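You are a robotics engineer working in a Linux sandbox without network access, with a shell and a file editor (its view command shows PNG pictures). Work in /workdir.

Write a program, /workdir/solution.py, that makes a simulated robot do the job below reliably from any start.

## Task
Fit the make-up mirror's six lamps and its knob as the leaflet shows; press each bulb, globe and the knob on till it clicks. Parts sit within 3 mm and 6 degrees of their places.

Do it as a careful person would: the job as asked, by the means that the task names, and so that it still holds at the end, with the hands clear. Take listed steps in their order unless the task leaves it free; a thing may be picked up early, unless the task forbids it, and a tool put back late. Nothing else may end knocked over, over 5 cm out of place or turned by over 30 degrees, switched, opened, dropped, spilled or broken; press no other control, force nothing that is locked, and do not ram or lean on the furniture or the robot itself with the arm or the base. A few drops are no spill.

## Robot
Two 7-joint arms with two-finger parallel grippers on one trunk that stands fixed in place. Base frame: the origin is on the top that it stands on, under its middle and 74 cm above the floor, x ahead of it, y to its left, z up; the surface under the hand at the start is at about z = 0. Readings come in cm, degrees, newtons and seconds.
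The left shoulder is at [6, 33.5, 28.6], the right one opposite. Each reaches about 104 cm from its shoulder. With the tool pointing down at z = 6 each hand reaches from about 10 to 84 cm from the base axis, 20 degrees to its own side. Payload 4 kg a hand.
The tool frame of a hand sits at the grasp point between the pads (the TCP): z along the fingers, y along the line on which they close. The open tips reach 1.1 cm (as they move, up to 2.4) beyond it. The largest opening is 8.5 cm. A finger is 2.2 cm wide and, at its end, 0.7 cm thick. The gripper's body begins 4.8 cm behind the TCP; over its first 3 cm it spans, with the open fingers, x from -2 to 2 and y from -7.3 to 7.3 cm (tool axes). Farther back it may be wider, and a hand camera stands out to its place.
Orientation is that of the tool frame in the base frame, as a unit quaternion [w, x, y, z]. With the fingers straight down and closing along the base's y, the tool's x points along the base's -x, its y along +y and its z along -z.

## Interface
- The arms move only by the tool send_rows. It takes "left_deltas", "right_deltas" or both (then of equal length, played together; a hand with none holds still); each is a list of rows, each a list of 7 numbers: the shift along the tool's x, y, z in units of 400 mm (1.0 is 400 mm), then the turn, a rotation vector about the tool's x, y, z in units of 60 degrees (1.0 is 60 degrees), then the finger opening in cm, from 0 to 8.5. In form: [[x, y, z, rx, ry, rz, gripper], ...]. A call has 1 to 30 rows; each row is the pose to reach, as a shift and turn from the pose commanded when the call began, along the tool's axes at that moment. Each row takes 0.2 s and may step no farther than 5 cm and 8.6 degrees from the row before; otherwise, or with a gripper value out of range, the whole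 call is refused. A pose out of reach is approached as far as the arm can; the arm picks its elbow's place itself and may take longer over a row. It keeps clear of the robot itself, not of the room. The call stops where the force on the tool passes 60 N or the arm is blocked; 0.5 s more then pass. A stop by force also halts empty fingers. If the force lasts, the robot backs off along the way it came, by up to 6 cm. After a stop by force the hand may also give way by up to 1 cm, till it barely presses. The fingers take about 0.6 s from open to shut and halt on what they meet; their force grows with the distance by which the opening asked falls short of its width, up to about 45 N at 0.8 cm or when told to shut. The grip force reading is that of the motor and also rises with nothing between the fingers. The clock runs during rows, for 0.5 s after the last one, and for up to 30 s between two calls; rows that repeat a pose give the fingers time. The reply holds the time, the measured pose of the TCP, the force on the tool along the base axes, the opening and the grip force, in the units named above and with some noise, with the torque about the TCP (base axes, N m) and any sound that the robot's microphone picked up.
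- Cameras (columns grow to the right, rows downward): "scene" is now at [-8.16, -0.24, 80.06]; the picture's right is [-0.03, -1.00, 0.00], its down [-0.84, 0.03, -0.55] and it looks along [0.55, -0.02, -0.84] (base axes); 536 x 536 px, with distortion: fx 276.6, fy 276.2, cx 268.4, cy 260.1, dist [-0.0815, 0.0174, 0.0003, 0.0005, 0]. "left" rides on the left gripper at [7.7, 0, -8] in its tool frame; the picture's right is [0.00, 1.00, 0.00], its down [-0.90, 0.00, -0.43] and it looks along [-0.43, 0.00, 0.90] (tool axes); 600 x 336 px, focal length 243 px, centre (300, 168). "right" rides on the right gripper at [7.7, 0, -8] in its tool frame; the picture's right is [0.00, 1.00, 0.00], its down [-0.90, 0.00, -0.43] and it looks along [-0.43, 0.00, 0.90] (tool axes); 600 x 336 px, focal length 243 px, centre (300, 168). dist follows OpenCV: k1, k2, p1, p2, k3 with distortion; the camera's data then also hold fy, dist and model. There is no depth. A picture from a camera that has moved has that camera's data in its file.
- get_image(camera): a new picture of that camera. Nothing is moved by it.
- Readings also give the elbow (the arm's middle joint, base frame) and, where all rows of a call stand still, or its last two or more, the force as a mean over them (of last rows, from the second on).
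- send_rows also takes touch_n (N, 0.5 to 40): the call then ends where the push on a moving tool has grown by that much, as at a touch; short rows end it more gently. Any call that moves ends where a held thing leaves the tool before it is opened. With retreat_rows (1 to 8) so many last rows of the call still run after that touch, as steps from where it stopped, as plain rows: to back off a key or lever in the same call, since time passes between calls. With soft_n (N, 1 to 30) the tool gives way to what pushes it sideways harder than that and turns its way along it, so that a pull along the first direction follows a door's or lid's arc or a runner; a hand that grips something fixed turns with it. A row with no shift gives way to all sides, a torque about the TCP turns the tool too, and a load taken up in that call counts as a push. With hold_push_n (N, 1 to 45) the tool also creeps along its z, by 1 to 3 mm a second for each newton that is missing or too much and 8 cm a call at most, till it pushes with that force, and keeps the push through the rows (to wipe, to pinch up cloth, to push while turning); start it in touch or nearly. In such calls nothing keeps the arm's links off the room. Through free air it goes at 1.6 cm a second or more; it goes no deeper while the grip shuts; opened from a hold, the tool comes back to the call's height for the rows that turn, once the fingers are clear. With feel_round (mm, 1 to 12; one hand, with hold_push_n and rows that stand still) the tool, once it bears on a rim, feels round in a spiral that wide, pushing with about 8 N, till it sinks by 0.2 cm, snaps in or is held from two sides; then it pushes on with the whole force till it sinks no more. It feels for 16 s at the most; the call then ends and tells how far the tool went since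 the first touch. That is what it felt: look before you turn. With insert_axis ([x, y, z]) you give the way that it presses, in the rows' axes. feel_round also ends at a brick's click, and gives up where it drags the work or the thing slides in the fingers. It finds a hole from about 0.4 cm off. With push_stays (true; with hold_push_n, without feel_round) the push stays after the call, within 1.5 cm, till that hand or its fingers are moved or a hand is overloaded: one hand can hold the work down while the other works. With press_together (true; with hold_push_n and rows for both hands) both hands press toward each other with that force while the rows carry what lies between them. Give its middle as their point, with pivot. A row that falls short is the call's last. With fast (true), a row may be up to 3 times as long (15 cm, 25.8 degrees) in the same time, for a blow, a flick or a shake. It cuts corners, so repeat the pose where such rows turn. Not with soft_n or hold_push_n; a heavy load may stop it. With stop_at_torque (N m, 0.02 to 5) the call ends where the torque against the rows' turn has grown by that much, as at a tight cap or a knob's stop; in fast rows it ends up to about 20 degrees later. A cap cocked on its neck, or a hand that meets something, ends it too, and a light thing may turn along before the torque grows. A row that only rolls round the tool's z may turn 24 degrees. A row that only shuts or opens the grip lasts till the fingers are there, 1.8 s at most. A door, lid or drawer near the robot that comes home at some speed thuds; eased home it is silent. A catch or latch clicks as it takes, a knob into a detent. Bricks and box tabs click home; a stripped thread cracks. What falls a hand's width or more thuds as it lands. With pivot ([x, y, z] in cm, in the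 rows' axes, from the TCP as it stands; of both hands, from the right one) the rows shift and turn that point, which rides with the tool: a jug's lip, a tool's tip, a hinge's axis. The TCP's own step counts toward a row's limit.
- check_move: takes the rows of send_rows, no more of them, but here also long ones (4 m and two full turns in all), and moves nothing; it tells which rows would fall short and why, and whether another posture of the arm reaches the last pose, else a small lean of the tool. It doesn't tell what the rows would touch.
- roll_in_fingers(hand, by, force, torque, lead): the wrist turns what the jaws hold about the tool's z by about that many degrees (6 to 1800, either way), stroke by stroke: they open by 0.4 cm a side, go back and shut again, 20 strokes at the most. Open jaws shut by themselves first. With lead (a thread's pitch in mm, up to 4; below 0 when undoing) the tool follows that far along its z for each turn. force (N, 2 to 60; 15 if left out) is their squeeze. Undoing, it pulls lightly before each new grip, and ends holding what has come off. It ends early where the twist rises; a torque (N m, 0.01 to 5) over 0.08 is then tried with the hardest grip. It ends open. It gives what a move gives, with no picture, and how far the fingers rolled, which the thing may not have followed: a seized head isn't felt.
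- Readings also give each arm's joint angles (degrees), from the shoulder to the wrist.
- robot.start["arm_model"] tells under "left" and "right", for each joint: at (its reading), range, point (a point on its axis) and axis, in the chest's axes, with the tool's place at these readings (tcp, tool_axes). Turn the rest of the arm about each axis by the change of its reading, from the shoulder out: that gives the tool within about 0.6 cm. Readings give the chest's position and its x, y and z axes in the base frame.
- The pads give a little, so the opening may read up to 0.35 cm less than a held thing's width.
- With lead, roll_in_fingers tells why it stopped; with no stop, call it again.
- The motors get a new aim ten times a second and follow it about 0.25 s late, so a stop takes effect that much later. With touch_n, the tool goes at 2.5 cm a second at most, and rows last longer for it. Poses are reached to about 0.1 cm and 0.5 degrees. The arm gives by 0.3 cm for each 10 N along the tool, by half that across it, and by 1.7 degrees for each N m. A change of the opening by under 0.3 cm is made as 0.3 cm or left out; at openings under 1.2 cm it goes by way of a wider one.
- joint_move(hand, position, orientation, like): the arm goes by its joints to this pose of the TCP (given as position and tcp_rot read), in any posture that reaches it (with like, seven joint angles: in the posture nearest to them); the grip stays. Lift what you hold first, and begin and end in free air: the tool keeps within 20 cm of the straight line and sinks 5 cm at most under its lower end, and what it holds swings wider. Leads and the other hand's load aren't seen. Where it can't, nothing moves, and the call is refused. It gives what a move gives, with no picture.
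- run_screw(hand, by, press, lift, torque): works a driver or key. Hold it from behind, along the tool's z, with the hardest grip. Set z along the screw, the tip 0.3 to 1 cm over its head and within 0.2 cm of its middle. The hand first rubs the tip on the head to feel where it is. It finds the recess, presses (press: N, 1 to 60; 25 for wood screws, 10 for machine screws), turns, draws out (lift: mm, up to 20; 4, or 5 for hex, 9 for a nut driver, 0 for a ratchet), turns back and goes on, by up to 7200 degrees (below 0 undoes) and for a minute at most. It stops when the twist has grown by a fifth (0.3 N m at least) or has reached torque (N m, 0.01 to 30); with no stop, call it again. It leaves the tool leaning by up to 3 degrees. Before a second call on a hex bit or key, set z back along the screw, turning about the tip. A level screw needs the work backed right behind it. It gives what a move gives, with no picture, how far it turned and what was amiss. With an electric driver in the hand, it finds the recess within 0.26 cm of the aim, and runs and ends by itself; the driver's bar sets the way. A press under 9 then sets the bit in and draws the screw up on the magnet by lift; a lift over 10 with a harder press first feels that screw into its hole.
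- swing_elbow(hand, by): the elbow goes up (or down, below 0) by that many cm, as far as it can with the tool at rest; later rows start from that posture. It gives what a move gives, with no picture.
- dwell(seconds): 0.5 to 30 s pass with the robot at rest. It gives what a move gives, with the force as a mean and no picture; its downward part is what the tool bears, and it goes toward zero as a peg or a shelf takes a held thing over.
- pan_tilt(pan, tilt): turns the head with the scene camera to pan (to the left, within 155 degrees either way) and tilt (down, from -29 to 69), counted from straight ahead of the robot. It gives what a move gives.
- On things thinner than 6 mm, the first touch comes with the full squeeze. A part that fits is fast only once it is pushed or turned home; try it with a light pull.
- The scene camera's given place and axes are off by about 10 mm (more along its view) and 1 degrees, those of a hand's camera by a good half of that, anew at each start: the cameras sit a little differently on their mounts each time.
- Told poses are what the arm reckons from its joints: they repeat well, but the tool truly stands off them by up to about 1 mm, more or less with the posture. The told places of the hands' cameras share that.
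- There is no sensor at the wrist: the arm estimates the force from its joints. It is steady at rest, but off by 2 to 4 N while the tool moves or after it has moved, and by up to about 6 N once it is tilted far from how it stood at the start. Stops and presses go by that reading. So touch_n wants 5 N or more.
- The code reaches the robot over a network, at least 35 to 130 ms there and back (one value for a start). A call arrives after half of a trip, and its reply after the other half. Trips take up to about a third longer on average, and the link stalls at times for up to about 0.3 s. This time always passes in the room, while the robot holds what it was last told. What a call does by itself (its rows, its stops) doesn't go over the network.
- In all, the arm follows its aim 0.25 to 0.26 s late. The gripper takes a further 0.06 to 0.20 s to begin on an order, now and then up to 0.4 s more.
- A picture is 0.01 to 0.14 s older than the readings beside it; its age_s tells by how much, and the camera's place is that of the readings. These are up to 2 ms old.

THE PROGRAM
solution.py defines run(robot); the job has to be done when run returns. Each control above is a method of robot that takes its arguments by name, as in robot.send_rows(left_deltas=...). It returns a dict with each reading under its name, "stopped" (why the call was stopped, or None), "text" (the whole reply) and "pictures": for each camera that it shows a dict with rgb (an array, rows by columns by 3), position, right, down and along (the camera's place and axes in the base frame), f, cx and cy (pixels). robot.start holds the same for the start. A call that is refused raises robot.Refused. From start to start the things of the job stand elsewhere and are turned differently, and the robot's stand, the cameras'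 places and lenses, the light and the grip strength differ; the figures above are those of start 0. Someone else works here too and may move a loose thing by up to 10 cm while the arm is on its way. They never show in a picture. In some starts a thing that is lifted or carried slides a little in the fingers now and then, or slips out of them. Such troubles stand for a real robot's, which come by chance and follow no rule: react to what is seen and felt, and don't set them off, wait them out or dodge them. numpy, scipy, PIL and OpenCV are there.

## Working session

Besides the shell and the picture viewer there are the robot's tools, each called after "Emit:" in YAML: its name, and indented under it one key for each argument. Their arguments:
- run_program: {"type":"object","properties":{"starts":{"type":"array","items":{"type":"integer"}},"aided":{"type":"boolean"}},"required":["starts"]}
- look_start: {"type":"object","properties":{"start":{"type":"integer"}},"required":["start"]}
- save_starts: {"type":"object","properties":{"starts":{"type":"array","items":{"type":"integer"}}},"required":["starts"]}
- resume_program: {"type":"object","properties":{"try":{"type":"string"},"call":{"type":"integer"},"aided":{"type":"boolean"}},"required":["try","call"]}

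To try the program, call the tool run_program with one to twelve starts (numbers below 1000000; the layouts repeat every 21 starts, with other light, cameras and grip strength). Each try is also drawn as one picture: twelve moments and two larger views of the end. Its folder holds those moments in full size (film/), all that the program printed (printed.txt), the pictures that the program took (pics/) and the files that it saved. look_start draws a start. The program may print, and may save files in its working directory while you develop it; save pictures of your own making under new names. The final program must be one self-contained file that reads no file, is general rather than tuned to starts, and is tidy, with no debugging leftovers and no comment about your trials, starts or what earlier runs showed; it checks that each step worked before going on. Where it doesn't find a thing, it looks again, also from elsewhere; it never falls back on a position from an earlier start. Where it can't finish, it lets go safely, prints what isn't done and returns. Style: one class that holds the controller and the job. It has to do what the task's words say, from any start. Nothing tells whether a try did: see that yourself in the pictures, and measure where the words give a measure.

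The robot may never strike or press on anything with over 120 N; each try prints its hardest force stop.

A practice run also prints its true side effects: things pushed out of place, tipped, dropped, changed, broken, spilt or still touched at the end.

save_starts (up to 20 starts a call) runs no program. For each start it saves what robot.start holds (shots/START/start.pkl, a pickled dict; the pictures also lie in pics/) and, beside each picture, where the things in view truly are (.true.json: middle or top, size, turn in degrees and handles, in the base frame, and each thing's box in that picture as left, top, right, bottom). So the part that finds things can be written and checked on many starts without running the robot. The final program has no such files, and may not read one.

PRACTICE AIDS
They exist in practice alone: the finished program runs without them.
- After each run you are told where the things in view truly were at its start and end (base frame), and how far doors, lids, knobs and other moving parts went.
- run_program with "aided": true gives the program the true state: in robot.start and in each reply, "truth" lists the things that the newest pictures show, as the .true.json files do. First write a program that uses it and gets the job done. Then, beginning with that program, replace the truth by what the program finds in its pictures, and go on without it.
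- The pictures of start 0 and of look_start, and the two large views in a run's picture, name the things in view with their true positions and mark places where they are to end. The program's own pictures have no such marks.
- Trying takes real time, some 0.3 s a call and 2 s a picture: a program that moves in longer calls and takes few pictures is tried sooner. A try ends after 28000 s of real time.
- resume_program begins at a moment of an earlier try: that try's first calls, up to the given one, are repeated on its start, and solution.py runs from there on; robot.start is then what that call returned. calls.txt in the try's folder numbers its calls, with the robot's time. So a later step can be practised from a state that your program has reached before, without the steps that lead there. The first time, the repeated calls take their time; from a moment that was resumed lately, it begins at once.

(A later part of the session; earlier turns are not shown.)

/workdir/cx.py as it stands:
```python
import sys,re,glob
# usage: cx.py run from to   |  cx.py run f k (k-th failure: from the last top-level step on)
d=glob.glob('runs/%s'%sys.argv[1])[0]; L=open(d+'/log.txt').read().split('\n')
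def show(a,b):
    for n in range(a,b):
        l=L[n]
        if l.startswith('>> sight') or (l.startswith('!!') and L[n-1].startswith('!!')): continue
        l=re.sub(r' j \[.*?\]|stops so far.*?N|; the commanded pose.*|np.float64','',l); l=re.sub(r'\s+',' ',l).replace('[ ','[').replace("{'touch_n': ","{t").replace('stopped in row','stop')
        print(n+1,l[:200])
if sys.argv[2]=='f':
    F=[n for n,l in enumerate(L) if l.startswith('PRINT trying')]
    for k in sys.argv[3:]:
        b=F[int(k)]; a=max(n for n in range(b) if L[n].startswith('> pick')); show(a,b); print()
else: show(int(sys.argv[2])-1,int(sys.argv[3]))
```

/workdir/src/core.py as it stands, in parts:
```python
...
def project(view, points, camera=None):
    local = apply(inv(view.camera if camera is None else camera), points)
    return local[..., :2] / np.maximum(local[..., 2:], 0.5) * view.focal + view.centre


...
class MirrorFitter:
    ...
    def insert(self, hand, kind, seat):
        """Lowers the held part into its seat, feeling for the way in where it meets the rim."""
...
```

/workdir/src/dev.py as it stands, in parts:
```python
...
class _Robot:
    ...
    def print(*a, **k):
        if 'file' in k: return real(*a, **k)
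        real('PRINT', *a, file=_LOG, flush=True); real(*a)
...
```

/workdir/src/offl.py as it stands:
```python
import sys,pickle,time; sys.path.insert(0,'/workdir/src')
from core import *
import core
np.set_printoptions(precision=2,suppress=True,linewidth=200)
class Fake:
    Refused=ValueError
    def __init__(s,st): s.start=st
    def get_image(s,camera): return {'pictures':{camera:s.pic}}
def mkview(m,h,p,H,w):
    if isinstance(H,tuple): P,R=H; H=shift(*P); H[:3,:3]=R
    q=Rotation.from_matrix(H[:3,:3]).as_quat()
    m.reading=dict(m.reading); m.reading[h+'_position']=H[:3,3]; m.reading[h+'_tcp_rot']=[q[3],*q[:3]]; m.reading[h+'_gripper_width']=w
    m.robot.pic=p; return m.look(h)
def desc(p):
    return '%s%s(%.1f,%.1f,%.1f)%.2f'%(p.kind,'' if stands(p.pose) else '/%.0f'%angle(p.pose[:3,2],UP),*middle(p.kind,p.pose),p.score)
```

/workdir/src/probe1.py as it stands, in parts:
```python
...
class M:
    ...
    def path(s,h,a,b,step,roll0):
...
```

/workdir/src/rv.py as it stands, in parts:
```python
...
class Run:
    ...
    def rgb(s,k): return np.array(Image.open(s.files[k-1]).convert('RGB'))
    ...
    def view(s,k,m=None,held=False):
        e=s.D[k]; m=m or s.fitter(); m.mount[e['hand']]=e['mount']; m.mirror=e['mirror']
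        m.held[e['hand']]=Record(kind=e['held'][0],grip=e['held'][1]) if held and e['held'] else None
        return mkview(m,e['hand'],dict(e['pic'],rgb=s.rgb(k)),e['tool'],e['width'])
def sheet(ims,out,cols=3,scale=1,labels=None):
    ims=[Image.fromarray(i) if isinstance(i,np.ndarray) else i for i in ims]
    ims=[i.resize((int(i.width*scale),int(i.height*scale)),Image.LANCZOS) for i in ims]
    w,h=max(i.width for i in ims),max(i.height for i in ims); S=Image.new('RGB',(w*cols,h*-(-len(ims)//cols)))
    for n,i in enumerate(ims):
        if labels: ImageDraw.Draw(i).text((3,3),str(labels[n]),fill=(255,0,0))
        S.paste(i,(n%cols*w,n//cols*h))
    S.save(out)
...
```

```bash
cd /workdir && cat runs/018_start14/printed.txt | head -12; python3 cx.py 018_start14 f 0 2
```

```text
trying again: the collar has moved
trying again: the collar is not where it was
trying again: the bulb would not go in
trying again: the fingers did not close properly on the bulb
trying again: the globe is not where it was
all six lamps and the knob are fitted
t 1317.2 calls 834 clicks 13
253 > pick right collar(36.5,-37.6,1.0)0.69 grasp([36.54 -37.57 2.89] open 5.8 tilt 0 cost 3.7)
254  #150 245.7 r [36.54 -37.61 9.31] n16 err [0. -0.04 0.07] [-0.2 -0.1 -0.1] F [2 -1 0] w 5.75 
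256  #151 pic 40 right
257  = moved [0.04 0.05] turned 0.0 TRUE-est [-0.07 0.02 0. ] tilt 0 yaw 90.0
258  #152 247.2 r [36.58 -37.49 9.31] n3 err [0.01 0.03 0.07] [-0.1 0.1 0. ] F [2 -2 1] w 5.75 
259 >> reach_down right collar(36.6,-37.5,1.0)0.69 grasp([36.57 -37.52 2.89] open 5.8 tilt 0 cost 3.4)
260  #153 249.8 r [36.55 -37.54 4.39] n10 err [-0.02 -0.02 0.02] [-0.1 0.1 0. ] F [-1 0 2] w 5.75 {t7} 
261 >>> sight right collar(36.6,-37.5,1.0)0.69
262  #154 pic 41 right
263  = moved [-0.01 -0.04] turned 0.0 TRUE-est [-0.07 0.06 0. ] tilt 0 yaw 90.0
264  #155 250.7 r [36.57 -37.53 4.42] n1 err [0. 0.03 0.05] [-0.1 0.1 0. ] F [-1 0 2] w 5.75 
265  #156 252.3 r [36.56 -37.54 2.85] n5 err [-0.01 0.02 -0.04] [-0.1 0.1 0. ] F [1 0 2] w 5.75 {t7} 
266 >>> sight right collar(36.6,-37.6,1.0)0.69
267  #157 pic 42 right
268  = moved [-0.01 0.77] turned 0.0 TRUE-est [-0.06 -0.71 0. ] tilt 0 yaw 90.0
269 !! reach_down RuntimeError('the collar has moved')

415 > pick right bulb(44.1,-31.3,2.5)0.99 grasp([44.07 -31.33 4.87] open 3.0 tilt 0 cost 0.3)
416  #245 386.0 r [44.09 -31.34 12.01] n14 err [0.02 -0.01 0.11] [0. -0.2 -0. ] F [2 -1 1] w 3.0 
418  #246 pic 68 right
419  = moved [-0.07 -0.02] turned 0.0 TRUE-est [-0. 0.05 0.05] tilt 0 yaw -180.0
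420  #247 387.4 r [44. -31.31 11.86] n3 err [-0. 0.04 -0.04] [0. -0.2 -0. ] F [3 -1 0] w 3.0 
421 >> reach_down right bulb(44.0,-31.3,2.5)0.99 grasp([44. -31.35 4.87] open 3.0 tilt 0 cost 0.0)
422  #248 389.8 r [43.97 -31.39 7.61] n9 err [-0.03 -0.04 -0.06] [-0. 0. -0.] F [1 1 2] w 3.0 {t7} 
423 >>> sight right bulb(44.0,-31.3,2.5)0.99
424  #249 pic 69 right
425  = moved [0.02 0.04] turned 0.0 TRUE-est [-0.03 0.01 0.05] tilt 0 yaw -180.0
426  #250 390.8 r [43.99 -31.36 7.67] n1 err [-0.04 -0.05 0. ] [0. -0.2 -0. ] F [1 1 2] w 3.0 
427  #251 393.2 r [44.06 -31.31 4.85] n9 err [0.03 -0. -0.02] [0. -0.2 -0.2] F [-1 0 4] w 3.0 {t7} 
428 >>> sight right bulb(44.0,-31.3,2.5)0.99
429  #252 pic 70 right
430  = moved [-0.02 -0.02] turned 0.0 TRUE-est [-0.01 0.03 0.05] tilt 0 yaw -180.0
431  #253 394.7 r [44.04 -31.29 4.86] n2 err [0.01 0.02 -0.01] [-0. 0.2 -0. ] F [0 0 2] w 1.6 
432  #254 396.1 r [44.07 -31.33 13.87] n3 err [0.04 -0.02 0.01] [-0. 0.2 -0. ] F [1 -1 1] w 1.6 
433  = pick True
434 > fit right bulb 3
435 >> insert right bulb 3
436 >>> line_up right bulb 3
437  #255 399.5 r [43.11 -19.71 13.84] n14 err [-0.01 -0.01 -0.02] [0.1 0.2 -0. ] F [1 -3 1] w 1.55 
438 >>>> seat_offset right bulb 3
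439  #256 pic 71 right HELD bulb tool x [1. 0. -0.] TRUE-est [-0.08 0. -0.03] tilt 0 yaw 73.0
440 >>>>> follow_slide right 
441  = seat_offset [-0.04 -0.07 0. ]
442  = line_up [47.06 -19.74 4.3 ]
443  #257 400.5 r [47.15 -19.77 13.86] n1 err [0.08 -0.03 -0. ] [0.1 0.5 0.1] F [0 2 1] w 1.55 
444  #258 402.7 r [47.07 -19.71 9.88] n8 err [-0. 0.03 -0.03] [-0. -0.1 0.1] F [0 1 1] w 1.55 {t7} 
445  #259 404.5 r [47.05 -19.74 9.45] n11 err [-0.02 0. 1.14] [-0. -0.2 0.2] F [3 1 3] w 1.55 {t7} stop 6 (right hand): TOUCH
446  #260 405.5 r [47.02 -19.67 9.89] n2 err [-0.05 0.08 -0.02] [0. -0.2 0.1] F [1 1 0] w 1.55 
447  #261 407.4 r [47.1 -19.72 9.47] n11 err [0.03 0.03 1.16] [-0.1 -0.2 0.2] F [1 0 2] w 1.55 {t7} stop 7 (right hand): TOUCH
448  #262 408.6 r [47.14 -19.76 9.99] n3 err [0.07 -0.02 0.08] [0. 0.2 0.2] F [0 0 1] w 1.55 
449  #263 410.8 r [47.06 -19.73 9.3 ] n11 err [-0.01 0.01 0.99] [-0.2 -0. 0.1] F [3 1 0] w 1.55 {t7} stop 8 (right hand): TOUCH
450  #264 412.2 r [47.07 -19.74 9.91] n4 err [0. 0.01 -0. ] [0.2 -0.1 0.2] F [3 2 0] w 1.55 
451  #265 414.1 r [47.08 -19.69 9.47] n11 err [0.01 0.06 1.16] [0.2 -0.1 0.3] F [1 0 0] w 1.55 {t7} stop 7 (right hand): TOUCH
452  #266 415.8 r [47.13 -19.63 9.93] n5 err [0.06 0.11 0.02] [-0.2 -0.1 0. ] F [3 -1 0] w 1.55 
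453  #267 417.6 r [47.05 -19.69 9.23] n11 err [-0.02 0.05 0.92] [-0.2 -0.1 -0.1] F [0 -1 2] w 1.55 {t7} stop 6 (right hand): TOUCH
454  #268 418.9 r [47. -19.82 9.91] n3 err [-0.07 0.04 -0. ] [0.1 -0.1 -0.3] F [0 1 0] w 1.55 
455  #269 421.0 r [47.07 -19.81 9.43] n11 err [-0. 0.05 1.12] [0.1 -0.1 -0.1] F [2 0 2] w 1.55 {t7} stop 7 (right hand): TOUCH
456  #270 421.8 r [47.09 -19.59 9.86] n1 err [0.02 0.03 -0.05] [0.1 -0.1 -0. ] F [2 1 2] w 1.55 
457  #271 423.7 r [47.07 -19.59 9.43] n11 err [-0. 0.03 1.12] [0.1 0. -0.1] F [0 1 3] w 1.55 {t7} stop 7 (right hand): TOUCH
458  #272 424.6 r [47.31 -19.78 9.97] n1 err [0.02 -0.04 0.06] [0.1 -0.1 -0.1] F [1 0 2] w 1.55 
459  #273 426.4 r [47.29 -19.77 9.49] n11 err [-0. -0.03 1.18] [0.1 0. -0.1] F [0 1 2] w 1.55 {t7} stop 6 (right hand): TOUCH
460  #274 427.2 r [46.85 -19.72 9.94] n1 err [-0. 0.03 0.03] [0.1 -0.1 -0.1] F [2 0 -1] w 1.55 
461  #275 429.0 r [46.84 -19.72 9.45] n11 err [-0.01 0.03 1.14] [0.1 0. -0.1] F [0 0 1] w 1.55 {t7} stop 6 (right hand): TOUCH
462 >>> line_up right bulb 3
463  #276 430.4 r [43.1 -19.68 13.86] n4 err [-0.02 0.02 -0. ] [-0.3 0.2 0.3] F [1 1 -1] w 1.55 
464 >>>> seat_offset right bulb 3
465  #277 pic 72 right HELD bulb tool x [1. 0.01 -0. ] TRUE-est [-0.07 -0.02 -0.05] tilt 1 yaw 74.0
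466 >>>>> follow_slide right 
467  = seat_offset [-0.08 -0.05 0. ]
468  = line_up [47.02 -19.72 4.3 ]
469  #278 431.4 r [47.03 -19.7 13.83] n1 err [-0. 0.03 -0.03] [-0.3 0.5 0.3] F [2 1 1] w 1.55 
470  #279 433.6 r [47.06 -19.74 9.9 ] n8 err [0.03 -0.01 -0.01] [-0.3 0.2 -0.1] F [0 -2 1] w 1.55 {t7} 
471  #280 435.6 r [47.1 -19.76 9.41] n11 err [0.07 -0.03 1.1 ] [-0.3 0.2 -0.1] F [2 0 2] w 1.55 {t7} stop 7 (right hand): TOUCH
472  #281 436.6 r [47.04 -19.72 9.9 ] n2 err [0.01 0.01 -0.01] [-0.1 0.3 -0.1] F [3 0 -2] w 1.55 
473  #282 438.2 r [47.1 -19.71 9.46] n11 err [0.07 0.02 1.15] [-0.1 0.3 0.1] F [0 -2 2] w 1.55 {t7} stop 5 (right hand): TOUCH
474  #283 439.4 r [47.1 -19.74 9.95] n3 err [0.07 -0.02 0.04] [0.3 -0.2 -0.2] F [1 0 -2] w 1.55 
475  #284 441.3 r [47.07 -19.71 9.3 ] n11 err [0.04 0.01 0.99] [-0. -0.2 0.1] F [0 1 2] w 1.55 {t7} stop 6 (right hand): TOUCH
476  #285 442.7 r [47.06 -19.7 9.81] n4 err [0.03 0.03 -0.1 ] [-0.2 -0.2 0.2] F [2 1 1] w 1.55 
477  #286 444.7 r [47.09 -19.76 9.46] n11 err [0.06 -0.03 1.15] [-0.2 -0.2 0.3] F [1 1 1] w 1.55 {t7} stop 7 (right hand): TOUCH
478  #287 446.3 r [47.03 -19.72 9.9 ] n5 err [-0. 0. -0.01] [-0.2 -0.1 0. ] F [0 1 2] w 1.55 
479  #288 448.5 r [47.06 -19.72 9.28] n11 err [0.03 0. 0.97] [-0.2 0.1 -0.2] F [2 0 2] w 1.55 {t7} stop 8 (right hand): TOUCH
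480  #289 449.7 r [47.01 -19.85 9.93] n3 err [-0.02 -0. 0.02] [-0. 0.1 -0. ] F [2 -1 1] w 1.55 
481  #290 451.7 r [47.08 -19.85 9.39] n11 err [0.05 -0. 1.08] [-0. 0.1 0.1] F [2 0 1] w 1.55 {t7} stop 7 (right hand): TOUCH
482  #291 452.5 r [47.06 -19.6 9.94] n1 err [0.03 0.01 0.03] [-0. 0.1 0.1] F [1 0 0] w 1.55 
483  #292 454.5 r [47.02 -19.61 9.45] n11 err [-0.01 -0. 1.14] [-0. 0.1 0.1] F [0 -1 1] w 1.55 {t7} stop 7 (right hand): TOUCH
484  #293 455.2 r [47.25 -19.77 9.96] n1 err [-0. -0.04 0.05] [-0. 0.1 0.1] F [1 -1 1] w 1.55 
485  #294 457.2 r [47.23 -19.78 9.45] n11 err [-0.02 -0.05 1.14] [-0. 0.1 0.1] F [2 0 1] w 1.55 {t7} stop 7 (right hand): TOUCH
486  #295 458.0 r [46.75 -19.78 9.89] n1 err [-0.06 -0.05 -0.02] [-0. 0.1 0.1] F [0 1 0] w 1.55 
487  #296 459.9 r [46.87 -19.79 9.46] n11 err [0.06 -0.06 1.15] [-0. 0.1 0.1] F [0 1 1] w 1.55 {t7} stop 7 (right hand): TOUCH
488  #297 460.9 r [46.99 -19.87 9.87] n2 err [-0.04 -0.02 -0.04] [-0. 0.1 0.1] F [2 -1 1] w 1.55 
489  #298 462.8 r [47. -19.9 9.46] n11 err [-0.03 -0.05 1.15] [0.1 0.1 0.1] F [1 0 2] w 1.55 {t7} stop 6 (right hand): TOUCH
490  #299 464.0 r [47.05 -19.87 9.93] n3 err [0.01 -0.03 0.02] [0.2 -0.1 -0.3] F [0 1 1] w 1.55 
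491  #300 466.3 r [47.08 -19.79 9.26] n11 err [0.04 0.05 0.95] [0.2 -0.1 -0.4] F [1 2 2] w 1.55 {t7} stop 8 (right hand): TOUCH
492  #301 467.5 r [47.05 -19.65 9.96] n3 err [0.02 -0.04 0.05] [0. -0.2 0.1] F [0 1 1] w 1.55 
493  #302 469.5 r [47.03 -19.62 9.44] n11 err [-0. -0.01 1.13] [0.1 -0.1 0.1] F [1 1 -1] w 1.55 {t7} stop 7 (right hand): TOUCH
494  #303 470.7 r [47.06 -19.62 9.95] n3 err [0.03 -0.02 0.04] [-0. -0.2 -0.3] F [-1 2 1] w 1.55 
495  #304 472.8 r [47.07 -19.68 9.29] n11 err [0.04 -0.08 0.98] [-0. -0.2 0.2] F [0 0 3] w 1.55 {t7} stop 8 (right hand): TOUCH
496  #305 474.1 r [47.3 -19.72 9.85] n3 err [0.05 0.01 -0.06] [0.2 0.1 0.3] F [1 -1 2] w 1.55 
497  #306 476.2 r [47.26 -19.71 9.46] n11 err [0.01 0.02 1.15] [0.1 0.4 -0. ] F [1 0 0] w 1.55 {t7} stop 8 (right hand): TOUCH
498  #307 477.4 r [47.23 -19.8 9.89] n3 err [-0.02 -0.08 -0.02] [-0.1 0.2 -0.3] F [2 2 0] w 1.55 
499  #308 479.5 r [47.12 -19.72 9.26] n11 err [-0.13 0. 0.95] [0. 0.4 -0.2] F [1 0 1] w 1.55 {t7} stop 8 (right hand): TOUCH
500  #309 480.9 r [46.78 -19.72 9.94] n3 err [-0.03 0.01 0.03] [0.1 0.1 -0. ] F [2 2 3] w 1.55 
501  #310 482.7 r [46.84 -19.72 9.45] n11 err [0.03 0.01 1.14] [0.1 0. -0. ] F [0 -1 3] w 1.55 {t7} stop 6 (right hand): TOUCH
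502  #311 483.9 r [46.79 -19.72 9.94] n3 err [-0.02 0.01 0.03] [-0.2 -0. 0.1] F [1 0 -1] w 1.55 
503  #312 485.9 r [46.79 -19.7 9.42] n11 err [-0.02 0.03 1.11] [-0.2 -0. -0. ] F [2 1 2] w 1.55 {t7} stop 7 (right hand): TOUCH
504  #313 487.3 r [47.07 -19.81 9.91] n4 err [0.04 0.04 -0. ] [0.1 0. 0.2] F [0 -2 1] w 1.55 
505  #314 489.2 r [47.1 -19.85 9.44] n11 err [0.07 0. 1.13] [-0.1 -0.1 0.3] F [1 -2 2] w 1.55 {t7} stop 7 (right hand): TOUCH
506  #315 490.8 r [47.05 -19.83 9.9 ] n5 err [0.01 0.01 -0.01] [-0.2 -0.2 -0.3] F [0 0 -1] w 1.55 
507  #316 493.0 r [47.07 -19.75 9.25] n11 err [0.03 0.09 0.94] [-0.2 -0.2 -0.2] F [1 0 2] w 1.55 {t7} stop 8 (right hand): TOUCH
508  #317 494.6 r [47.01 -19.63 9.92] n5 err [-0.02 -0.02 0.01] [0. -0.2 -0.1] F [2 0 1] w 1.55 
509  #318 496.6 r [47.04 -19.64 9.45] n11 err [0.01 -0.03 1.14] [0.1 -0.1 0. ] F [-1 1 1] w 1.55 {t7} stop 7 (right hand): TOUCH
510  #319 498.5 r [47.06 -19.53 9.91] n6 err [0.03 0.07 -0. ] [-0.1 -0.2 0.1] F [1 0 0] w 1.55 
511  #320 500.7 r [47.09 -19.67 9.27] n11 err [0.06 -0.07 0.96] [-0.1 -0.2 0. ] F [2 1 0] w 1.55 {t7} stop 8 (right hand): TOUCH
512  #321 502.5 r [47.26 -19.77 9.86] n6 err [0.01 -0.04 -0.05] [0.3 -0. 0.3] F [1 1 1] w 1.55 
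513  #322 504.5 r [47.28 -19.77 9.44] n11 err [0.03 -0.04 1.13] [0.3 -0. 0.3] F [0 0 1] w 1.55 {t7} stop 7 (right hand): TOUCH
514  #323 506.1 r [47.28 -19.78 9.94] n5 err [0.03 -0.06 0.03] [-0.1 0.1 -0.1] F [0 1 -1] w 1.55 
515  #324 508.0 r [47.13 -19.75 9.27] n11 err [-0.12 -0.03 0.96] [-0.1 0.3 -0.2] F [-2 0 3] w 1.55 {t7} stop 7 (right hand): TOUCH
516  #325 509.6 r [46.78 -19.68 9.98] n5 err [-0.03 0.05 0.07] [0.2 0.3 0.2] F [2 -1 2] w 1.55 
517  #326 511.7 r [46.83 -19.76 9.45] n11 err [0.02 -0.03 1.14] [0.2 0.3 0.2] F [4 2 2] w 1.55 {t7} stop 7 (right hand): TOUCH
518  #327 513.3 r [46.83 -19.7 9.91] n5 err [0.02 0.02 -0. ] [0.1 0.1 -0.1] F [2 2 0] w 1.55 
519  #328 515.1 r [46.86 -19.74 9.43] n11 err [0.05 -0.02 1.12] [0.1 0.1 -0.2] F [0 0 1] w 1.55 {t7} stop 6 (right hand): TOUCH
520  #329 517.1 r [46.95 -19.72 9.92] n7 err [-0.08 0.01 0.01] [-0. 0.2 -0.1] F [1 -1 1] w 1.55 
521  #330 519.1 r [47.03 -19.7 9.45] n11 err [0. 0.03 1.14] [-0.1 0.2 0.2] F [1 0 0] w 1.55 {t7} stop 7 (right hand): TOUCH
522  #331 521.5 r [47.01 -19.74 9.92] n8 err [-0.02 -0.02 0.01] [-0.2 0. -0.1] F [0 -1 1] w 1.55 
523  #332 523.6 r [47.1 -19.69 9.37] n11 err [0.07 0.03 1.06] [-0.3 -0. -0.2] F [1 -1 2] w 1.55 {t7} stop 8 (right hand): TOUCH
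524  #333 525.0 r [47.22 -19.82 9.91] n4 err [-0.03 0.03 -0. ] [-0. -0.3 0.1] F [1 2 -2] w 1.55 
525  #334 526.9 r [47.28 -19.8 9.45] n11 err [0.03 0.05 1.14] [-0. -0.3 0.2] F [0 0 0] w 1.55 {t7} stop 6 (right hand): TOUCH
526  #335 527.7 r [46.83 -19.82 9.85] n1 err [0.02 0.03 -0.06] [-0. 0.1 0.2] F [2 1 1] w 1.55 
527  #336 529.6 r [46.85 -19.83 9.43] n11 err [0.04 0.02 1.12] [0.1 0.2 0.1] F [1 0 2] w 1.55 {t7} stop 7 (right hand): TOUCH
528  #337 530.4 r [47.29 -19.62 9.87] n1 err [0.04 -0.01 -0.04] [0.1 0.2 0.1] F [2 -2 1] w 1.55 
529  #338 532.4 r [47.28 -19.6 9.41] n11 err [0.03 0.01 1.1 ] [0.1 0.2 0.1] F [0 -1 1] w 1.55 {t7} stop 7 (right hand): TOUCH
530  #339 533.2 r [46.79 -19.64 9.98] n1 err [-0.02 -0.03 0.07] [0.1 -0.1 -0.1] F [0 -1 0] w 1.55 
531  #340 535.1 r [46.83 -19.63 9.42] n11 err [0.02 -0.02 1.11] [0.1 -0.1 -0.1] F [2 1 1] w 1.55 {t7} stop 7 (right hand): TOUCH
532 !! insert RuntimeError('the bulb would not go in')
```

```bash
cd /workdir && python3 cx.py 018_start14 f 1 3 4 | cut -c1-170 | awk 'NR<=75'; grep -n "parts " runs/018_start14/log.txt | head -4 | cut -c1-600
```

```text
297 > pick right collar(36.5,-37.5,1.0)0.72 grasp([36.52 -37.54 2.89] open 5.8 tilt 0 cost 4.0)
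298  #176 281.9 l [43.98 48.08 23.96] n11 err [-0.02 0.08 -0.04] [-0.2 -0.1 0.2] F [0 1 -1] w 3.08 
299  #177 286.1 r [36.56 -37.44 9.19] n18 err [0.04 0.1 -0.05] [0.1 -0.3 -0. ] F [0 0 2] w 5.75 
301  #178 pic 51 right
302  = NOT SEEN
303 !! pick RuntimeError('the collar is not where it was')

861 > pick left bulb/90(47.7,44.0,0.8)0.52 grasp([49.03 41.96 2.61] open 1.8 tilt 0 cost 0.0)
862  #552 899.3 l [49.07 41.81 11.95] n11 err [0.04 -0.15 -0.05] [-0.2 0.1 -0.1] F [-1 1 -2] w 1.85 
864  #553 pic 111 left
865  = moved [0.03 -0.12] turned 1.6 TRUE-est [0.01 0.07 -0. ] tilt 91 yaw 29.0
866  #554 901.6 l [49.06 41.85 12. ] n3 err [0.01 0.02 0. ] [-0.3 0.2 0.3] F [-1 0 -2] w 1.85 
867 >> reach_down left bulb/90(47.8,43.9,0.8)0.52 grasp([49.05 41.83 2.61] open 1.8 tilt 0 cost 0.0)
868  #555 905.3 l [49.1 41.82 4.66] n15 err [0.05 -0.01 -0.03] [0.1 -0.1 -0. ] F [1 1 -1] w 1.85 {t7} 
869 >>> sight left bulb/90(47.8,43.9,0.8)0.52
870  #556 pic 112 left
871  = moved [0.07 0.02] turned 1.0 TRUE-est [-0.03 0.07 -0. ] tilt 91 yaw 29.0
872  #557 906.2 l [49.22 41.82 4.69] n1 err [0.09 -0.03 -0. ] [0.1 -0.1 0. ] F [0 0 -2] w 1.85 
873  #558 908.1 l [49.17 41.78 2.53] n6 err [0.04 -0.07 -0.08] [0.1 -0.1 -0.1] F [1 0 0] w 1.85 {t7} 
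874 >>> sight left bulb/90(47.8,43.9,0.8)0.52
875  #559 pic 113 left
876  = moved [-0.13 0.03] turned 1.4 TRUE-est [0.05 0.01 -0. ] tilt 91 yaw 29.0
877  #560 909.4 l [49.18 41.79 2.57] n2 err [0.05 -0.06 -0.04] [0.1 -0.1 -0.1] F [1 0 0] w 1.32 
878 >> roll_bulb left bulb/90(47.8,43.9,0.8)0.52 1.85
879  #561 910.6 l [49.17 41.82 2.56] n2 err [0.04 -0.03 -0.05] [0.1 -0.1 -0.1] F [0 0 -1] w 1.85 
880  #562 911.7 l [48.79 41.61 2.79] n2 err [0. -0.03 -0.02] [-0.1 -0.1 -0. ] F [-2 0 -2] w 1.85 {t7} 
881  #563 913.1 l [48.78 41.62 2.78] n2 err [-0.01 -0.02 -0.03] [-0.1 -0.1 -0. ] F [-2 0 -2] w 1.35 
882  #564 914.6 l [49.54 42.03 2.76] n4 err [0.06 -0.04 -0.05] [0.1 -0. 0. ] F [-1 1 0] w 1.35 {t7} 
883  #565 915.8 l [49.44 42.04 2.76] n2 err [-0.04 -0.03 -0.05] [0.3 0. 0. ] F [-1 0 0] w 1.88 
884  #566 916.8 l [49.12 41.86 2.56] n2 err [-0.01 0.01 -0.05] [-0.2 -0. 0. ] F [-1 0 -2] w 1.88 {t7} 
885  #567 918.0 l [49.11 41.86 2.57] n2 err [-0.02 0.01 -0.04] [-0.2 -0. 0. ] F [-1 0 -2] w 1.4 
886 >> roll_bulb left bulb/90(47.8,43.9,0.8)0.52 1.85
887  #568 919.2 l [49.11 41.86 2.57] n2 err [-0.02 0.01 -0.04] [-0.2 -0. 0. ] F [-1 0 -2] w 1.88 
888  #569 920.2 l [48.92 41.52 2.82] n2 err [0.13 -0.12 0.01] [-0.2 -0.1 -0. ] F [0 0 -2] w 1.88 {t7} 
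889  #570 921.4 l [48.83 41.6 2.77] n2 err [0.04 -0.04 -0.04] [-0. -0. -0.] F [0 0 -2] w 1.4 
890  #571 922.5 l [48.85 41.65 2.75] n4 err [-0.63 -0.42 -0.06] [12.2 -18.9 0.2] F [1 0 -1] w 1.4 {t7} stop 2 (left hand): TOUCH
891  #572 923.7 l [48.86 41.65 2.75] n2 err [0.02 -0.02 -0.06] [-1.6 3.1 0.2] F [1 0 -1] w 1.88 
892  #573 924.7 l [49.18 41.8 2.49] n2 err [0.05 -0.05 -0.12] [-1.6 3.2 0.1] F [0 0 -2] w 1.88 {t7} 
893  #574 925.9 l [49.18 41.84 2.48] n2 err [0.05 -0.01 -0.13] [-1.5 3.2 0.1] F [0 0 -2] w 0.0 
894  #575 927.1 l [49.18 41.85 2.49] n2 err [0.05 -0. -0.12] [-1.5 3.2 0.1] F [0 0 -2] w 1.88 
895 !! pick RuntimeError('the fingers did not close properly on the bulb')

1158 > pick left globe(57.8,34.1,3.2)0.95 grasp([57.76 34.13 4.69] open 6.2 tilt 0 cost 0.0)
1159  #734 1169.0 l [57.72 34.03 12.8 ] n10 err [-0.04 -0.1 -0.06] [-0. 0.2 -0.2] F [0 0 1] w 6.2 
1161  #735 pic 142 left
1162  = NOT SEEN
1163 !! pick RuntimeError('the globe is not where it was')

43:   parts 9 bulb(51.6,-31.3,2.5)0.99 bulb(44.1,-31.4,2.5)0.99 collar(51.5,-37.5,1.0)0.97 bulb(36.6,-31.4,2.5)0.97 globe(51.5,-44.9,3.2)0.96 collar(44.0,-37.5,1.0)0.96 globe(44.0,-45.0,3.2)0.93 globe(36.5,-45.0,3.2)0.91 collar(36.5,-37.6,1.0)0.69 
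55:   parts 19 bulb(51.6,-31.3,2.5)0.99 bulb(44.1,-31.4,2.5)0.99 collar(51.5,-37.5,1.0)0.97 bulb(36.6,-31.4,2.5)0.97 globe(51.5,-44.9,3.2)0.96 collar(44.0,-37.5,1.0)0.96 globe(44.0,-45.0,3.2)0.93 globe(36.5,-45.0,3.2)0.91 collar(36.5,-37.6,1.0)0.69 globe(57.8,34.1,3.2)0.96 globe(43.8,33.0,3.2)0.96 globe(39.8,40.7,2.7)0.94 collar(49.2,40.9,0.5)0.94 collar(46.4,23.1,1.0)0.94 collar(36.4,25.5,1.0)0.91 bulb/90(26.5,26.9,0.8)0.83 bulb/90(34.1,34.7,1.3)0.78 bulb/90(59.6,17.3,1.3)0.78 knob(59.0,22.9,1.4)0.73 
283:   parts 14 globe(57.8,34.1,3.2)0.96 globe(43.8,33.0,3.2)0.96 globe(39.8,40.7,2.7)0.94 bulb/90(26.5,26.9,0.8)0.83 bulb/90(34.1,34.7,1.3)0.78 bulb/90(59.6,17.3,1.3)0.78 knob(59.0,22.9,1.4)0.73 globe(51.4,-44.9,3.2)0.99 bulb(51.6,-31.3,2.5)0.99 bulb(44.0,-31.3,2.5)0.99 bulb(36.5,-31.4,2.5)0.96 globe(44.0,-45.0,3.2)0.93 globe(36.5,-45.0,3.2)0.89 collar(36.5,-37.5,1.0)0.72 
295:   parts 14 globe(51.4,-44.9,3.2)0.99 bulb(51.6,-31.3,2.5)0.99 bulb(44.0,-31.3,2.5)0.99 bulb(36.5,-31.4,2.5)0.96 globe(44.0,-45.0,3.2)0.93 globe(36.5,-45.0,3.2)0.89 collar(36.5,-37.5,1.0)0.72 globe(43.9,33.0,3.2)0.97 globe(57.7,34.1,3.2)0.96 globe(39.8,40.7,2.7)0.93 bulb/90(26.5,26.9,0.8)0.82 bulb/90(59.6,17.3,1.3)0.78 bulb/90(34.2,34.7,1.3)0.74 knob(58.9,22.9,1.4)0.73 
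```

```bash
cd /workdir && cat src/rv.py; python3 src/rv.py 018_start14 40 41 42
```

```text
import sys,glob,os; sys.path.insert(0,'/workdir/src'); sys.path.insert(0,'/workdir')
from offl import *
from PIL import Image, ImageDraw
class Run:
    def __init__(s,d):
        if not os.path.isdir(d): d='/workdir/runs/'+d
        s.d=d; s.start=int(d.split('start')[-1])
        s.files=[f for f in sorted(glob.glob(d+'/pics/*.png'),key=lambda f:int(os.path.basename(f).split('_')[0])) if not os.path.basename(f).startswith('000')]
        s.D={e['k']:e for e in pickle.load(open(d+'/data.pkl','rb'))} if os.path.exists(d+'/data.pkl') else {}
    def rgb(s,k): return np.array(Image.open(s.files[k-1]).convert('RGB'))
    def fitter(s): return MirrorFitter(Fake(pickle.load(open(f'/workdir/shots/{s.start%21}/start.pkl','rb'))))
    def view(s,k,m=None,held=False):
        e=s.D[k]; m=m or s.fitter(); m.mount[e['hand']]=e['mount']; m.mirror=e['mirror']
        m.held[e['hand']]=Record(kind=e['held'][0],grip=e['held'][1]) if held and e['held'] else None
        return mkview(m,e['hand'],dict(e['pic'],rgb=s.rgb(k)),e['tool'],e['width'])
def sheet(ims,out,cols=3,scale=1,labels=None):
    ims=[Image.fromarray(i) if isinstance(i,np.ndarray) else i for i in ims]
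    ims=[i.resize((int(i.width*scale),int(i.height*scale)),Image.LANCZOS) for i in ims]
    w,h=max(i.width for i in ims),max(i.height for i in ims); S=Image.new('RGB',(w*cols,h*-(-len(ims)//cols)))
    for n,i in enumerate(ims):
        if labels: ImageDraw.Draw(i).text((3,3),str(labels[n]),fill=(255,0,0))
        S.paste(i,(n%cols*w,n//cols*h))
    S.save(out)
def overlay(view,shape,pose,zoom=4,half=(70,60),centre=None,img=None):
    c=project(view,apply(pose,np.concatenate([p[3] for p in shape])).mean(0)) if centre is None else centre
    x0=int(np.clip(c[0]-half[0],0,600-2*half[0])); y0=int(np.clip(c[1]-half[1],0,336-2*half[1]))
    src=view.rgb if img is None else img
    im=(src*(0.6+0.4*view.free[...,None])).astype(np.uint8)[y0:y0+2*half[1],x0:x0+2*half[0]]
    im=np.ascontiguousarray(cv2.resize(im,None,fx=zoom,fy=zoom,interpolation=cv2.INTER_CUBIC))
    for v,col,pts,nrm,sc in outlines([view],shape,pose):
        for p in (project(v,pts)-[x0,y0]+.5)*zoom: cv2.circle(im,(int(p[0]),int(p[1])),1,(255,0,0),-1)
    return im
if __name__=='__main__':
    r=Run(sys.argv[1]); ks=list(map(int,sys.argv[2:])); sheet([r.rgb(k) for k in ks],'/workdir/v/s.png',min(len(ks),2 if len(ks)<=4 else 3),1,ks)
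```

```bash
cd /workdir && python3 src/rv.py 018_start14 40 42 51 142 111 113 && sed -n 845,860p runs/018_start14/log.txt | cut -c1-420; sed -n 896,935p runs/018_start14/log.txt | grep -v '^  #' | cut -c1-500; sed -n 1164,1200p runs/018_start14/log.txt | grep -v '^  #' | cut -c1-400
```

```text
  #540 878.8  l [47.58 44.32  2.9 ] n8 err [-0.02 -0.04  0.29] [ 0.1  0.1 -0. ] F [-1 -1  0] w 1.6 j [-4 31 71] {'touch_n': 5} stopped in row 8 (left hand): TOUCH
  #541 880.0  l [47.58 44.32  2.9 ] n2 err [-0.02 -0.04  0.  ] [ 0.1  0.1 -0. ] F [ 0  0 -1] w 2.95 j [-4 31 71]  
  #542 881.3  l [47.65 44.33 11.96] n3 err [ 0.05 -0.03  0.06] [ 0.1  0.1 -0. ] F [-1  0 -3] w 2.95 j [-6 45 71]  
> clear_hands
  #543 883.3  l [43.98 48.03 24.02] n6 err [-0.02  0.03  0.02] [-0.1  0.1  0. ] F [ 0 -1 -1] w 2.95 j [-14  64 107]  
> survey left
  #544 884.7  l [42.79 43.   24.05] n4 err [ 0.   -0.01  0.05] [-0.1 -0.1 -0.3] F [ 0  1 -2] w 2.95 j [-17  66 112]  
  #545 pic 107 left
  #546 886.6  l [42.79 31.97 24.01] n5 err [-0.05 -0.04  0.01] [-0.1 -0.  -0.3] F [ 0  1 -1] w 2.95 j [-22  62  96]  
  #547 pic 108 left
  #548 889.1  l [42.96 21.14 24.  ] n5 err [0.06 0.13 0.  ] [-0.1  0.   0.2] F [0 1 0] w 2.95 j [-25  59  78]  
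  #549 pic 109 left
  #550 890.8  l [38.92 14.1  24.05] n5 err [-0.01  0.11  0.05] [ 0.1 -0.1  0.1] F [ 0  1 -1] w 2.95 j [-28  56  65]  
  #551 pic 110 left
   parts 8 globe(44.0,-45.0,3.2)0.96 globe(51.5,-44.9,3.2)0.94 globe(36.5,-45.0,3.2)0.87 globe(43.9,33.0,3.2)0.97 globe(57.8,34.1,3.2)0.95 globe(39.8,40.7,2.7)0.93 knob(59.0,22.9,1.4)0.72 bulb/90(47.7,44.0,0.8)0.52 
   trays [ 47.06 -38.49   0.  ] [46.89 26.56  0.  ] leaflet [ 26.38 -12.11   0.  ] [25.95 20.25  0.  ]
PRINT trying again: the fingers did not close properly on the bulb
> clear_hands
> survey right
   parts 8 globe(43.9,33.0,3.2)0.97 globe(57.8,34.1,3.2)0.95 globe(39.8,40.7,2.7)0.93 knob(59.0,22.9,1.4)0.72 bulb/90(47.8,43.9,0.8)0.52 globe(51.5,-44.9,3.2)0.93 globe(36.5,-45.0,3.2)0.92 globe(44.0,-45.0,3.2)0.88 
   trays [ 47.05 -38.52   0.  ] [46.89 26.56  0.  ] leaflet [ 26.38 -12.11   0.  ] [25.95 20.25  0.  ]
> survey left
   parts 8 globe(51.5,-44.9,3.2)0.93 globe(36.5,-45.0,3.2)0.92 globe(44.0,-45.0,3.2)0.88 globe(43.9,33.0,3.2)0.99 globe(57.8,34.1,3.2)0.95 globe(39.8,40.7,2.7)0.93 knob(59.0,22.9,1.4)0.75 bulb/90(46.2,43.4,0.8)0.52 
   trays [ 47.05 -38.52   0.  ] [46.89 26.57  0.  ] leaflet [ 26.38 -12.11   0.  ] [25.95 20.25  0.  ]
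> pick left bulb/90(46.2,43.4,0.8)0.52 grasp([48.6  43.6   2.61] open 1.8 tilt 0 cost 0.2)
>> sight left bulb/90(46.2,43.4,0.8)0.52
   = moved [ 0.11 -0.14] turned 0.8 TRUE-est [ 0.03  0.06 -0.  ] tilt 91 yaw 94.0
>> reach_down left bulb/90(46.3,43.3,0.8)0.52 grasp([48.72 43.45  2.61] open 1.8 tilt 0 cost 0.0)
>>> sight left bulb/90(46.3,43.3,0.8)0.52
   = moved [-0.04 -0.08] turned 1.1 TRUE-est [ 0.07  0.11 -0.  ] tilt 91 yaw 94.0
PRINT trying again: the globe is not where it was
> clear_hands
> survey right
   parts 3 globe(57.8,34.1,3.2)0.95 globe(39.8,40.7,2.7)0.93 knob(59.0,22.9,1.4)0.75 
   trays [ 46.99 -38.55   0.  ] [46.89 26.57  0.  ] leaflet [ 26.38 -12.11   0.  ] [25.95 20.25  0.  ]
> survey left
   parts 3 globe(53.3,30.8,3.2)0.95 globe(39.8,40.7,2.7)0.94 knob(59.0,22.9,1.4)0.74 
   trays [ 46.99 -38.55   0.  ] [46.89 26.58  0.  ] leaflet [ 26.38 -12.11   0.  ] [25.95 20.25  0.  ]
> pick left globe(53.3,30.8,3.2)0.95 grasp([53.31 30.83  4.69] open 6.2 tilt 0 cost 0.0)
>> sight left globe(53.3,30.8,3.2)0.95
   = moved [ 0.08 -0.11] turned 0.0 TRUE-est [-13.39   9.99  -0.52] tilt 0 yaw 16.0
>> reach_down left globe(53.4,30.7,3.2)0.95 grasp([53.39 30.71  4.69] open 6.2 tilt 0 cost 0.0)
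>>> sight left globe(53.4,30.7,3.2)0.95
   = moved [ 0.01 -0.01] turned 0.0 TRUE-est [-13.4   10.    -0.52] tilt 0 yaw 16.0
```

View /workdir/v/s.png

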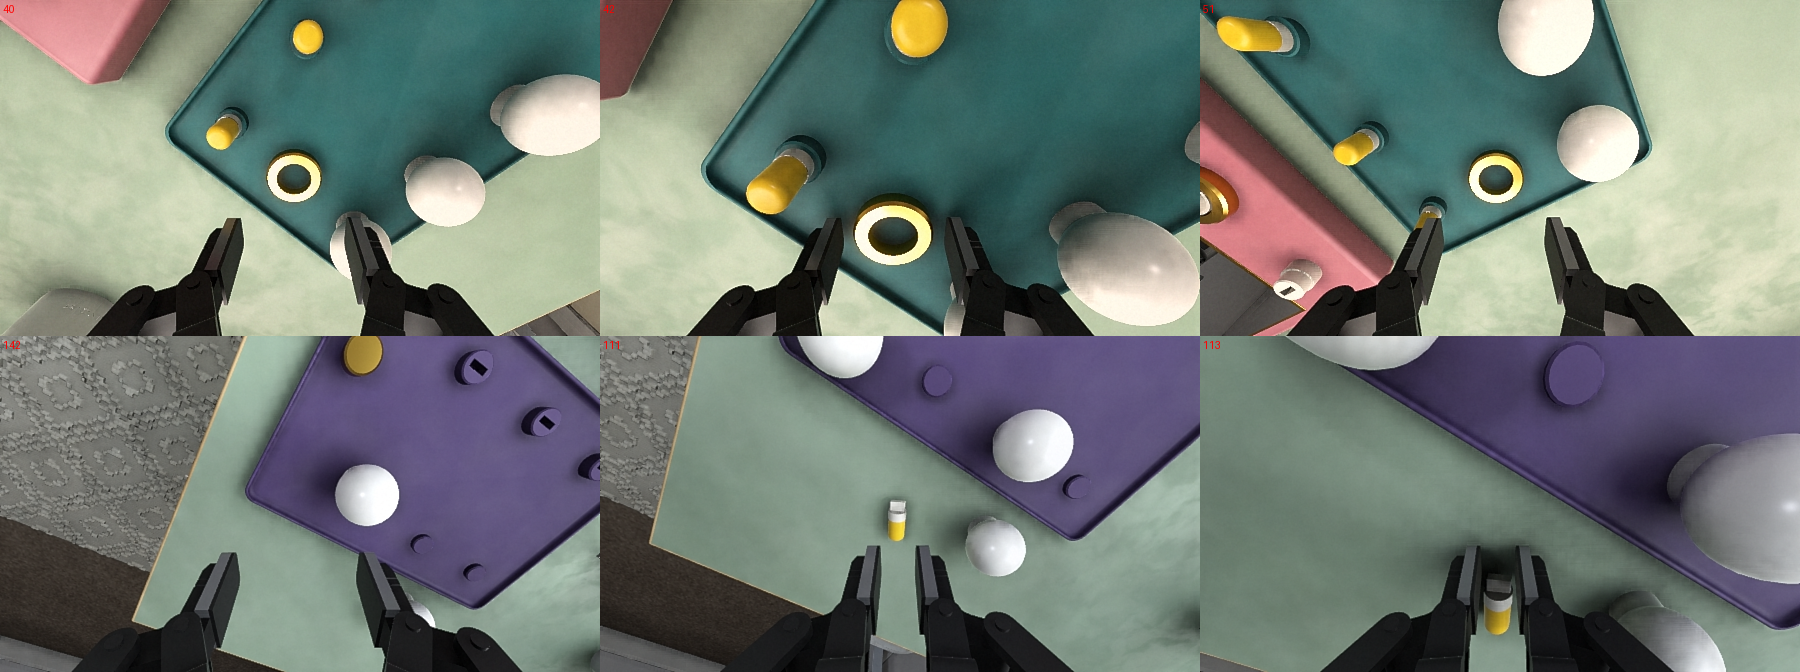

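```bash
cd /workdir && cat > /tmp/u1.py <<'E'
import sys; sys.path.insert(0,'/workdir/src')
from rv import *
r=Run('018_start14'); ims=[]
for k,c,pt in ((42,'brass',(293,233)),(51,'brass',(296,178)),(107,'white',None),(108,'white',None),(111,'white',(297,185))):
    v=r.view(k)
    if pt is None: pt=project(v,np.array([47.7,44.0,0.8]))
    x0,y0=int(np.clip(pt[0]-45,0,510)),int(np.clip(pt[1]-45,0,246))
    a=v.rgb[y0:y0+90,x0:x0+90]
    ims+= [cv2.resize(a,None,fx=3,fy=3,interpolation=cv2.INTER_NEAREST), cv2.resize((np.dstack([v.maps[c],v.maps['yellow'],v.maps[c]])*255).astype(np.uint8)[y0:y0+90,x0:x0+90],None,fx=3,fy=3,interpolation=cv2.INTER_NEAREST)]
    if c=='brass': print(a[45+18 if k==51 else 45+26,30:60:4].tolist(), np.median(v.rgb[:100,:100].reshape(-1,3),0))
sheet(ims,'/workdir/v/s.png',4)
E
python3 /tmp/u1.py
```

```text
[[253, 250, 234], [253, 248, 234], [255, 252, 236], [253, 250, 228], [254, 249, 218], [255, 252, 210], [254, 250, 200], [255, 252, 194]] [107.  72.  67.]
[[255, 254, 238], [252, 252, 240], [255, 255, 238], [255, 255, 237], [255, 255, 221], [255, 254, 236], [255, 255, 242], [252, 252, 233]] [105. 113.  92.]
```

View /workdir/v/s.png

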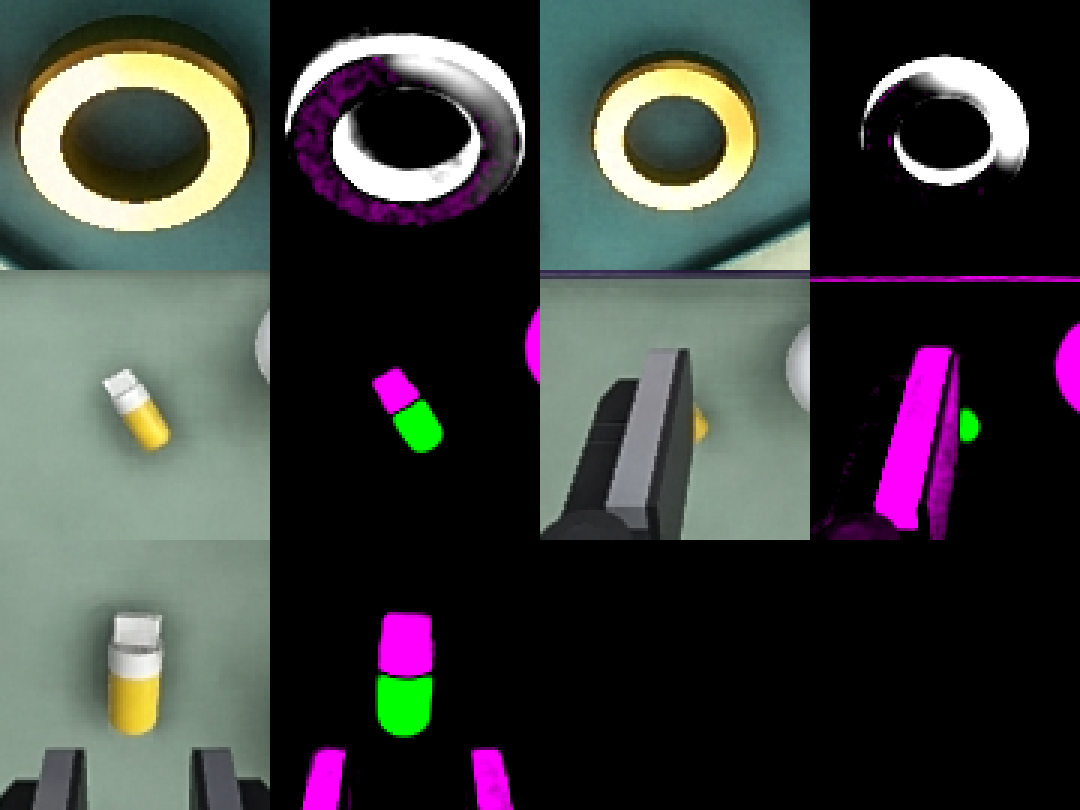

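```bash
cd /workdir && grep -c ">> roll_bulb" runs/01[5-8]_start*/log.txt | grep -v ":0"; for s in 22 2 20; do grep -n "^PRINT trying" runs/018_start$s/log.txt; done; python3 cx.py 018_start22 f 0 1 | cut -c1-150
```

```text
runs/018_start13/log.txt:4
runs/018_start14/log.txt:2
runs/018_start19/log.txt:2
runs/018_start20/log.txt:4
runs/018_start22/log.txt:3
503:PRINT trying again: the fingers did not get down beside the bulb
704:PRINT trying again: the fingers did not close properly on the bulb
798:PRINT trying again: the bulb has shifted in the fingers and is taken anew
444:PRINT trying again: the fingers did not close properly on the bulb
636:PRINT trying again: the fingers did not get down beside the bulb
736:PRINT trying again: the fingers did not close properly on the bulb
486 > pick left bulb/90(34.6,22.5,1.3)0.82 grasp([33.48 24.74 3.54] open 1.8 tilt 0 cost 16.4)
487  #287 436.8 r [44. -48.02 24.02] n17 err [0. -0.02 0.02] [-0.1 0.1 -0.2] F [-1 0 -2] w 0.0 
488  #288 441.4 l [37.67 31.91 15.61] n20 err [-0.1 0.01 -0.08] [-0. 0. -0.] F [0 0 0] w 1.69 
489  #289 444.0 l [33.47 24.77 11.94] n10 err [-0.01 0.03 -0.06] [0.2 -0.3 0.1] F [1 -1 0] w 1.69 
491  #290 pic 61 left
492  = moved [-0.16 -0.26] turned 1.4 TRUE-est [-0.06 0.23 -0. ] tilt 91 yaw -149.0
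493  #291 445.5 l [33.31 24.44 11.97] n3 err [-0.02 -0.05 -0.03] [0.2 -0.1 -0.1] F [2 -1 0] w 1.69 
494 >> reach_down left bulb/90(34.4,22.3,1.3)0.82 grasp([33.33 24.49 3.54] open 1.8 tilt 0 cost 15.6)
495  #292 448.8 l [33.28 24.5 5.13] n14 err [-0.05 0.01 -0.06] [-0.2 -0. 0. ] F [1 -1 0] w 1.69 {t7} 
496 >>> sight left bulb/90(34.4,22.3,1.3)0.82
497  #293 pic 62 left
498  = moved [0.33 0.27] turned 5.8 TRUE-est [-0.2 0.04 -0. ] tilt 91 yaw -149.0
499  #294 449.7 l [33.67 24.77 5.16] n1 err [-0.03 -0.01 -0.03] [-0.2 -0. -0.1] F [2 -1 0] w 1.69 
500  #295 451.3 l [33.65 24.76 4.16] n5 err [-0.05 -0.02 0.62] [-0. 0.2 0. ] F [-1 -1 3] w 1.76 {t7} stop 5 (left hand): TOUCH
501 !! reach_down RuntimeError('the fingers did not get down beside the bulb')

686 > pick left bulb/90(43.5,26.2,1.3)0.58 grasp([43.57 28.61 3.11] open 1.8 tilt 0 cost 0.4)
687  #420 673.9 l [43.54 28.65 12.01] n14 err [-0.03 0.04 0.01] [0.1 0.1 0.2] F [0 -2 1] w 1.87 
689  #421 pic 99 left
690  = moved [-0.26 -0.1 ] turned 0.6 TRUE-est [3.74 -18.36 5. ] tilt 0 yaw 90.0
691  #422 675.5 l [43.26 28.51 11.99] n3 err [-0.05 0. -0.01] [0.1 0.1 0.1] F [1 -1 -1] w 1.87 
692 >> reach_down left bulb/90(43.3,26.1,1.3)0.58 grasp([43.31 28.51 3.11] open 1.8 tilt 0 cost 0.3)
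693  #423 678.9 l [43.15 28.53 5.15] n14 err [-0.16 0.02 -0.04] [0.1 0.1 0.1] F [0 -1 -2] w 1.87 {t7} 
694 >>> sight left bulb/90(43.3,26.1,1.3)0.58
695  #424 pic 100 left
696  = NOT SEEN
697  #425 680.8 l [43.25 28.52 3.13] n6 err [-0.06 0.01 0.02] [0.1 0.1 -0.1] F [0 -1 -1] w 1.87 {t7} 
698 >>> sight left bulb/90(43.3,26.1,1.3)0.58
699  #426 pic 101 left
700  = NOT SEEN
701  #427 682.2 l [43.23 28.52 3.13] n2 err [-0.08 0.01 0.02] [0.1 0.1 0.1] F [0 -1 -1] w 0.0 
702  #428 683.4 l [43.24 28.52 3.13] n2 err [-0.07 0.01 0.02] [0.1 0.1 0.1] F [0 -1 -1] w 1.87 
703 !! pick RuntimeError('the fingers did not close properly on the bulb')
```

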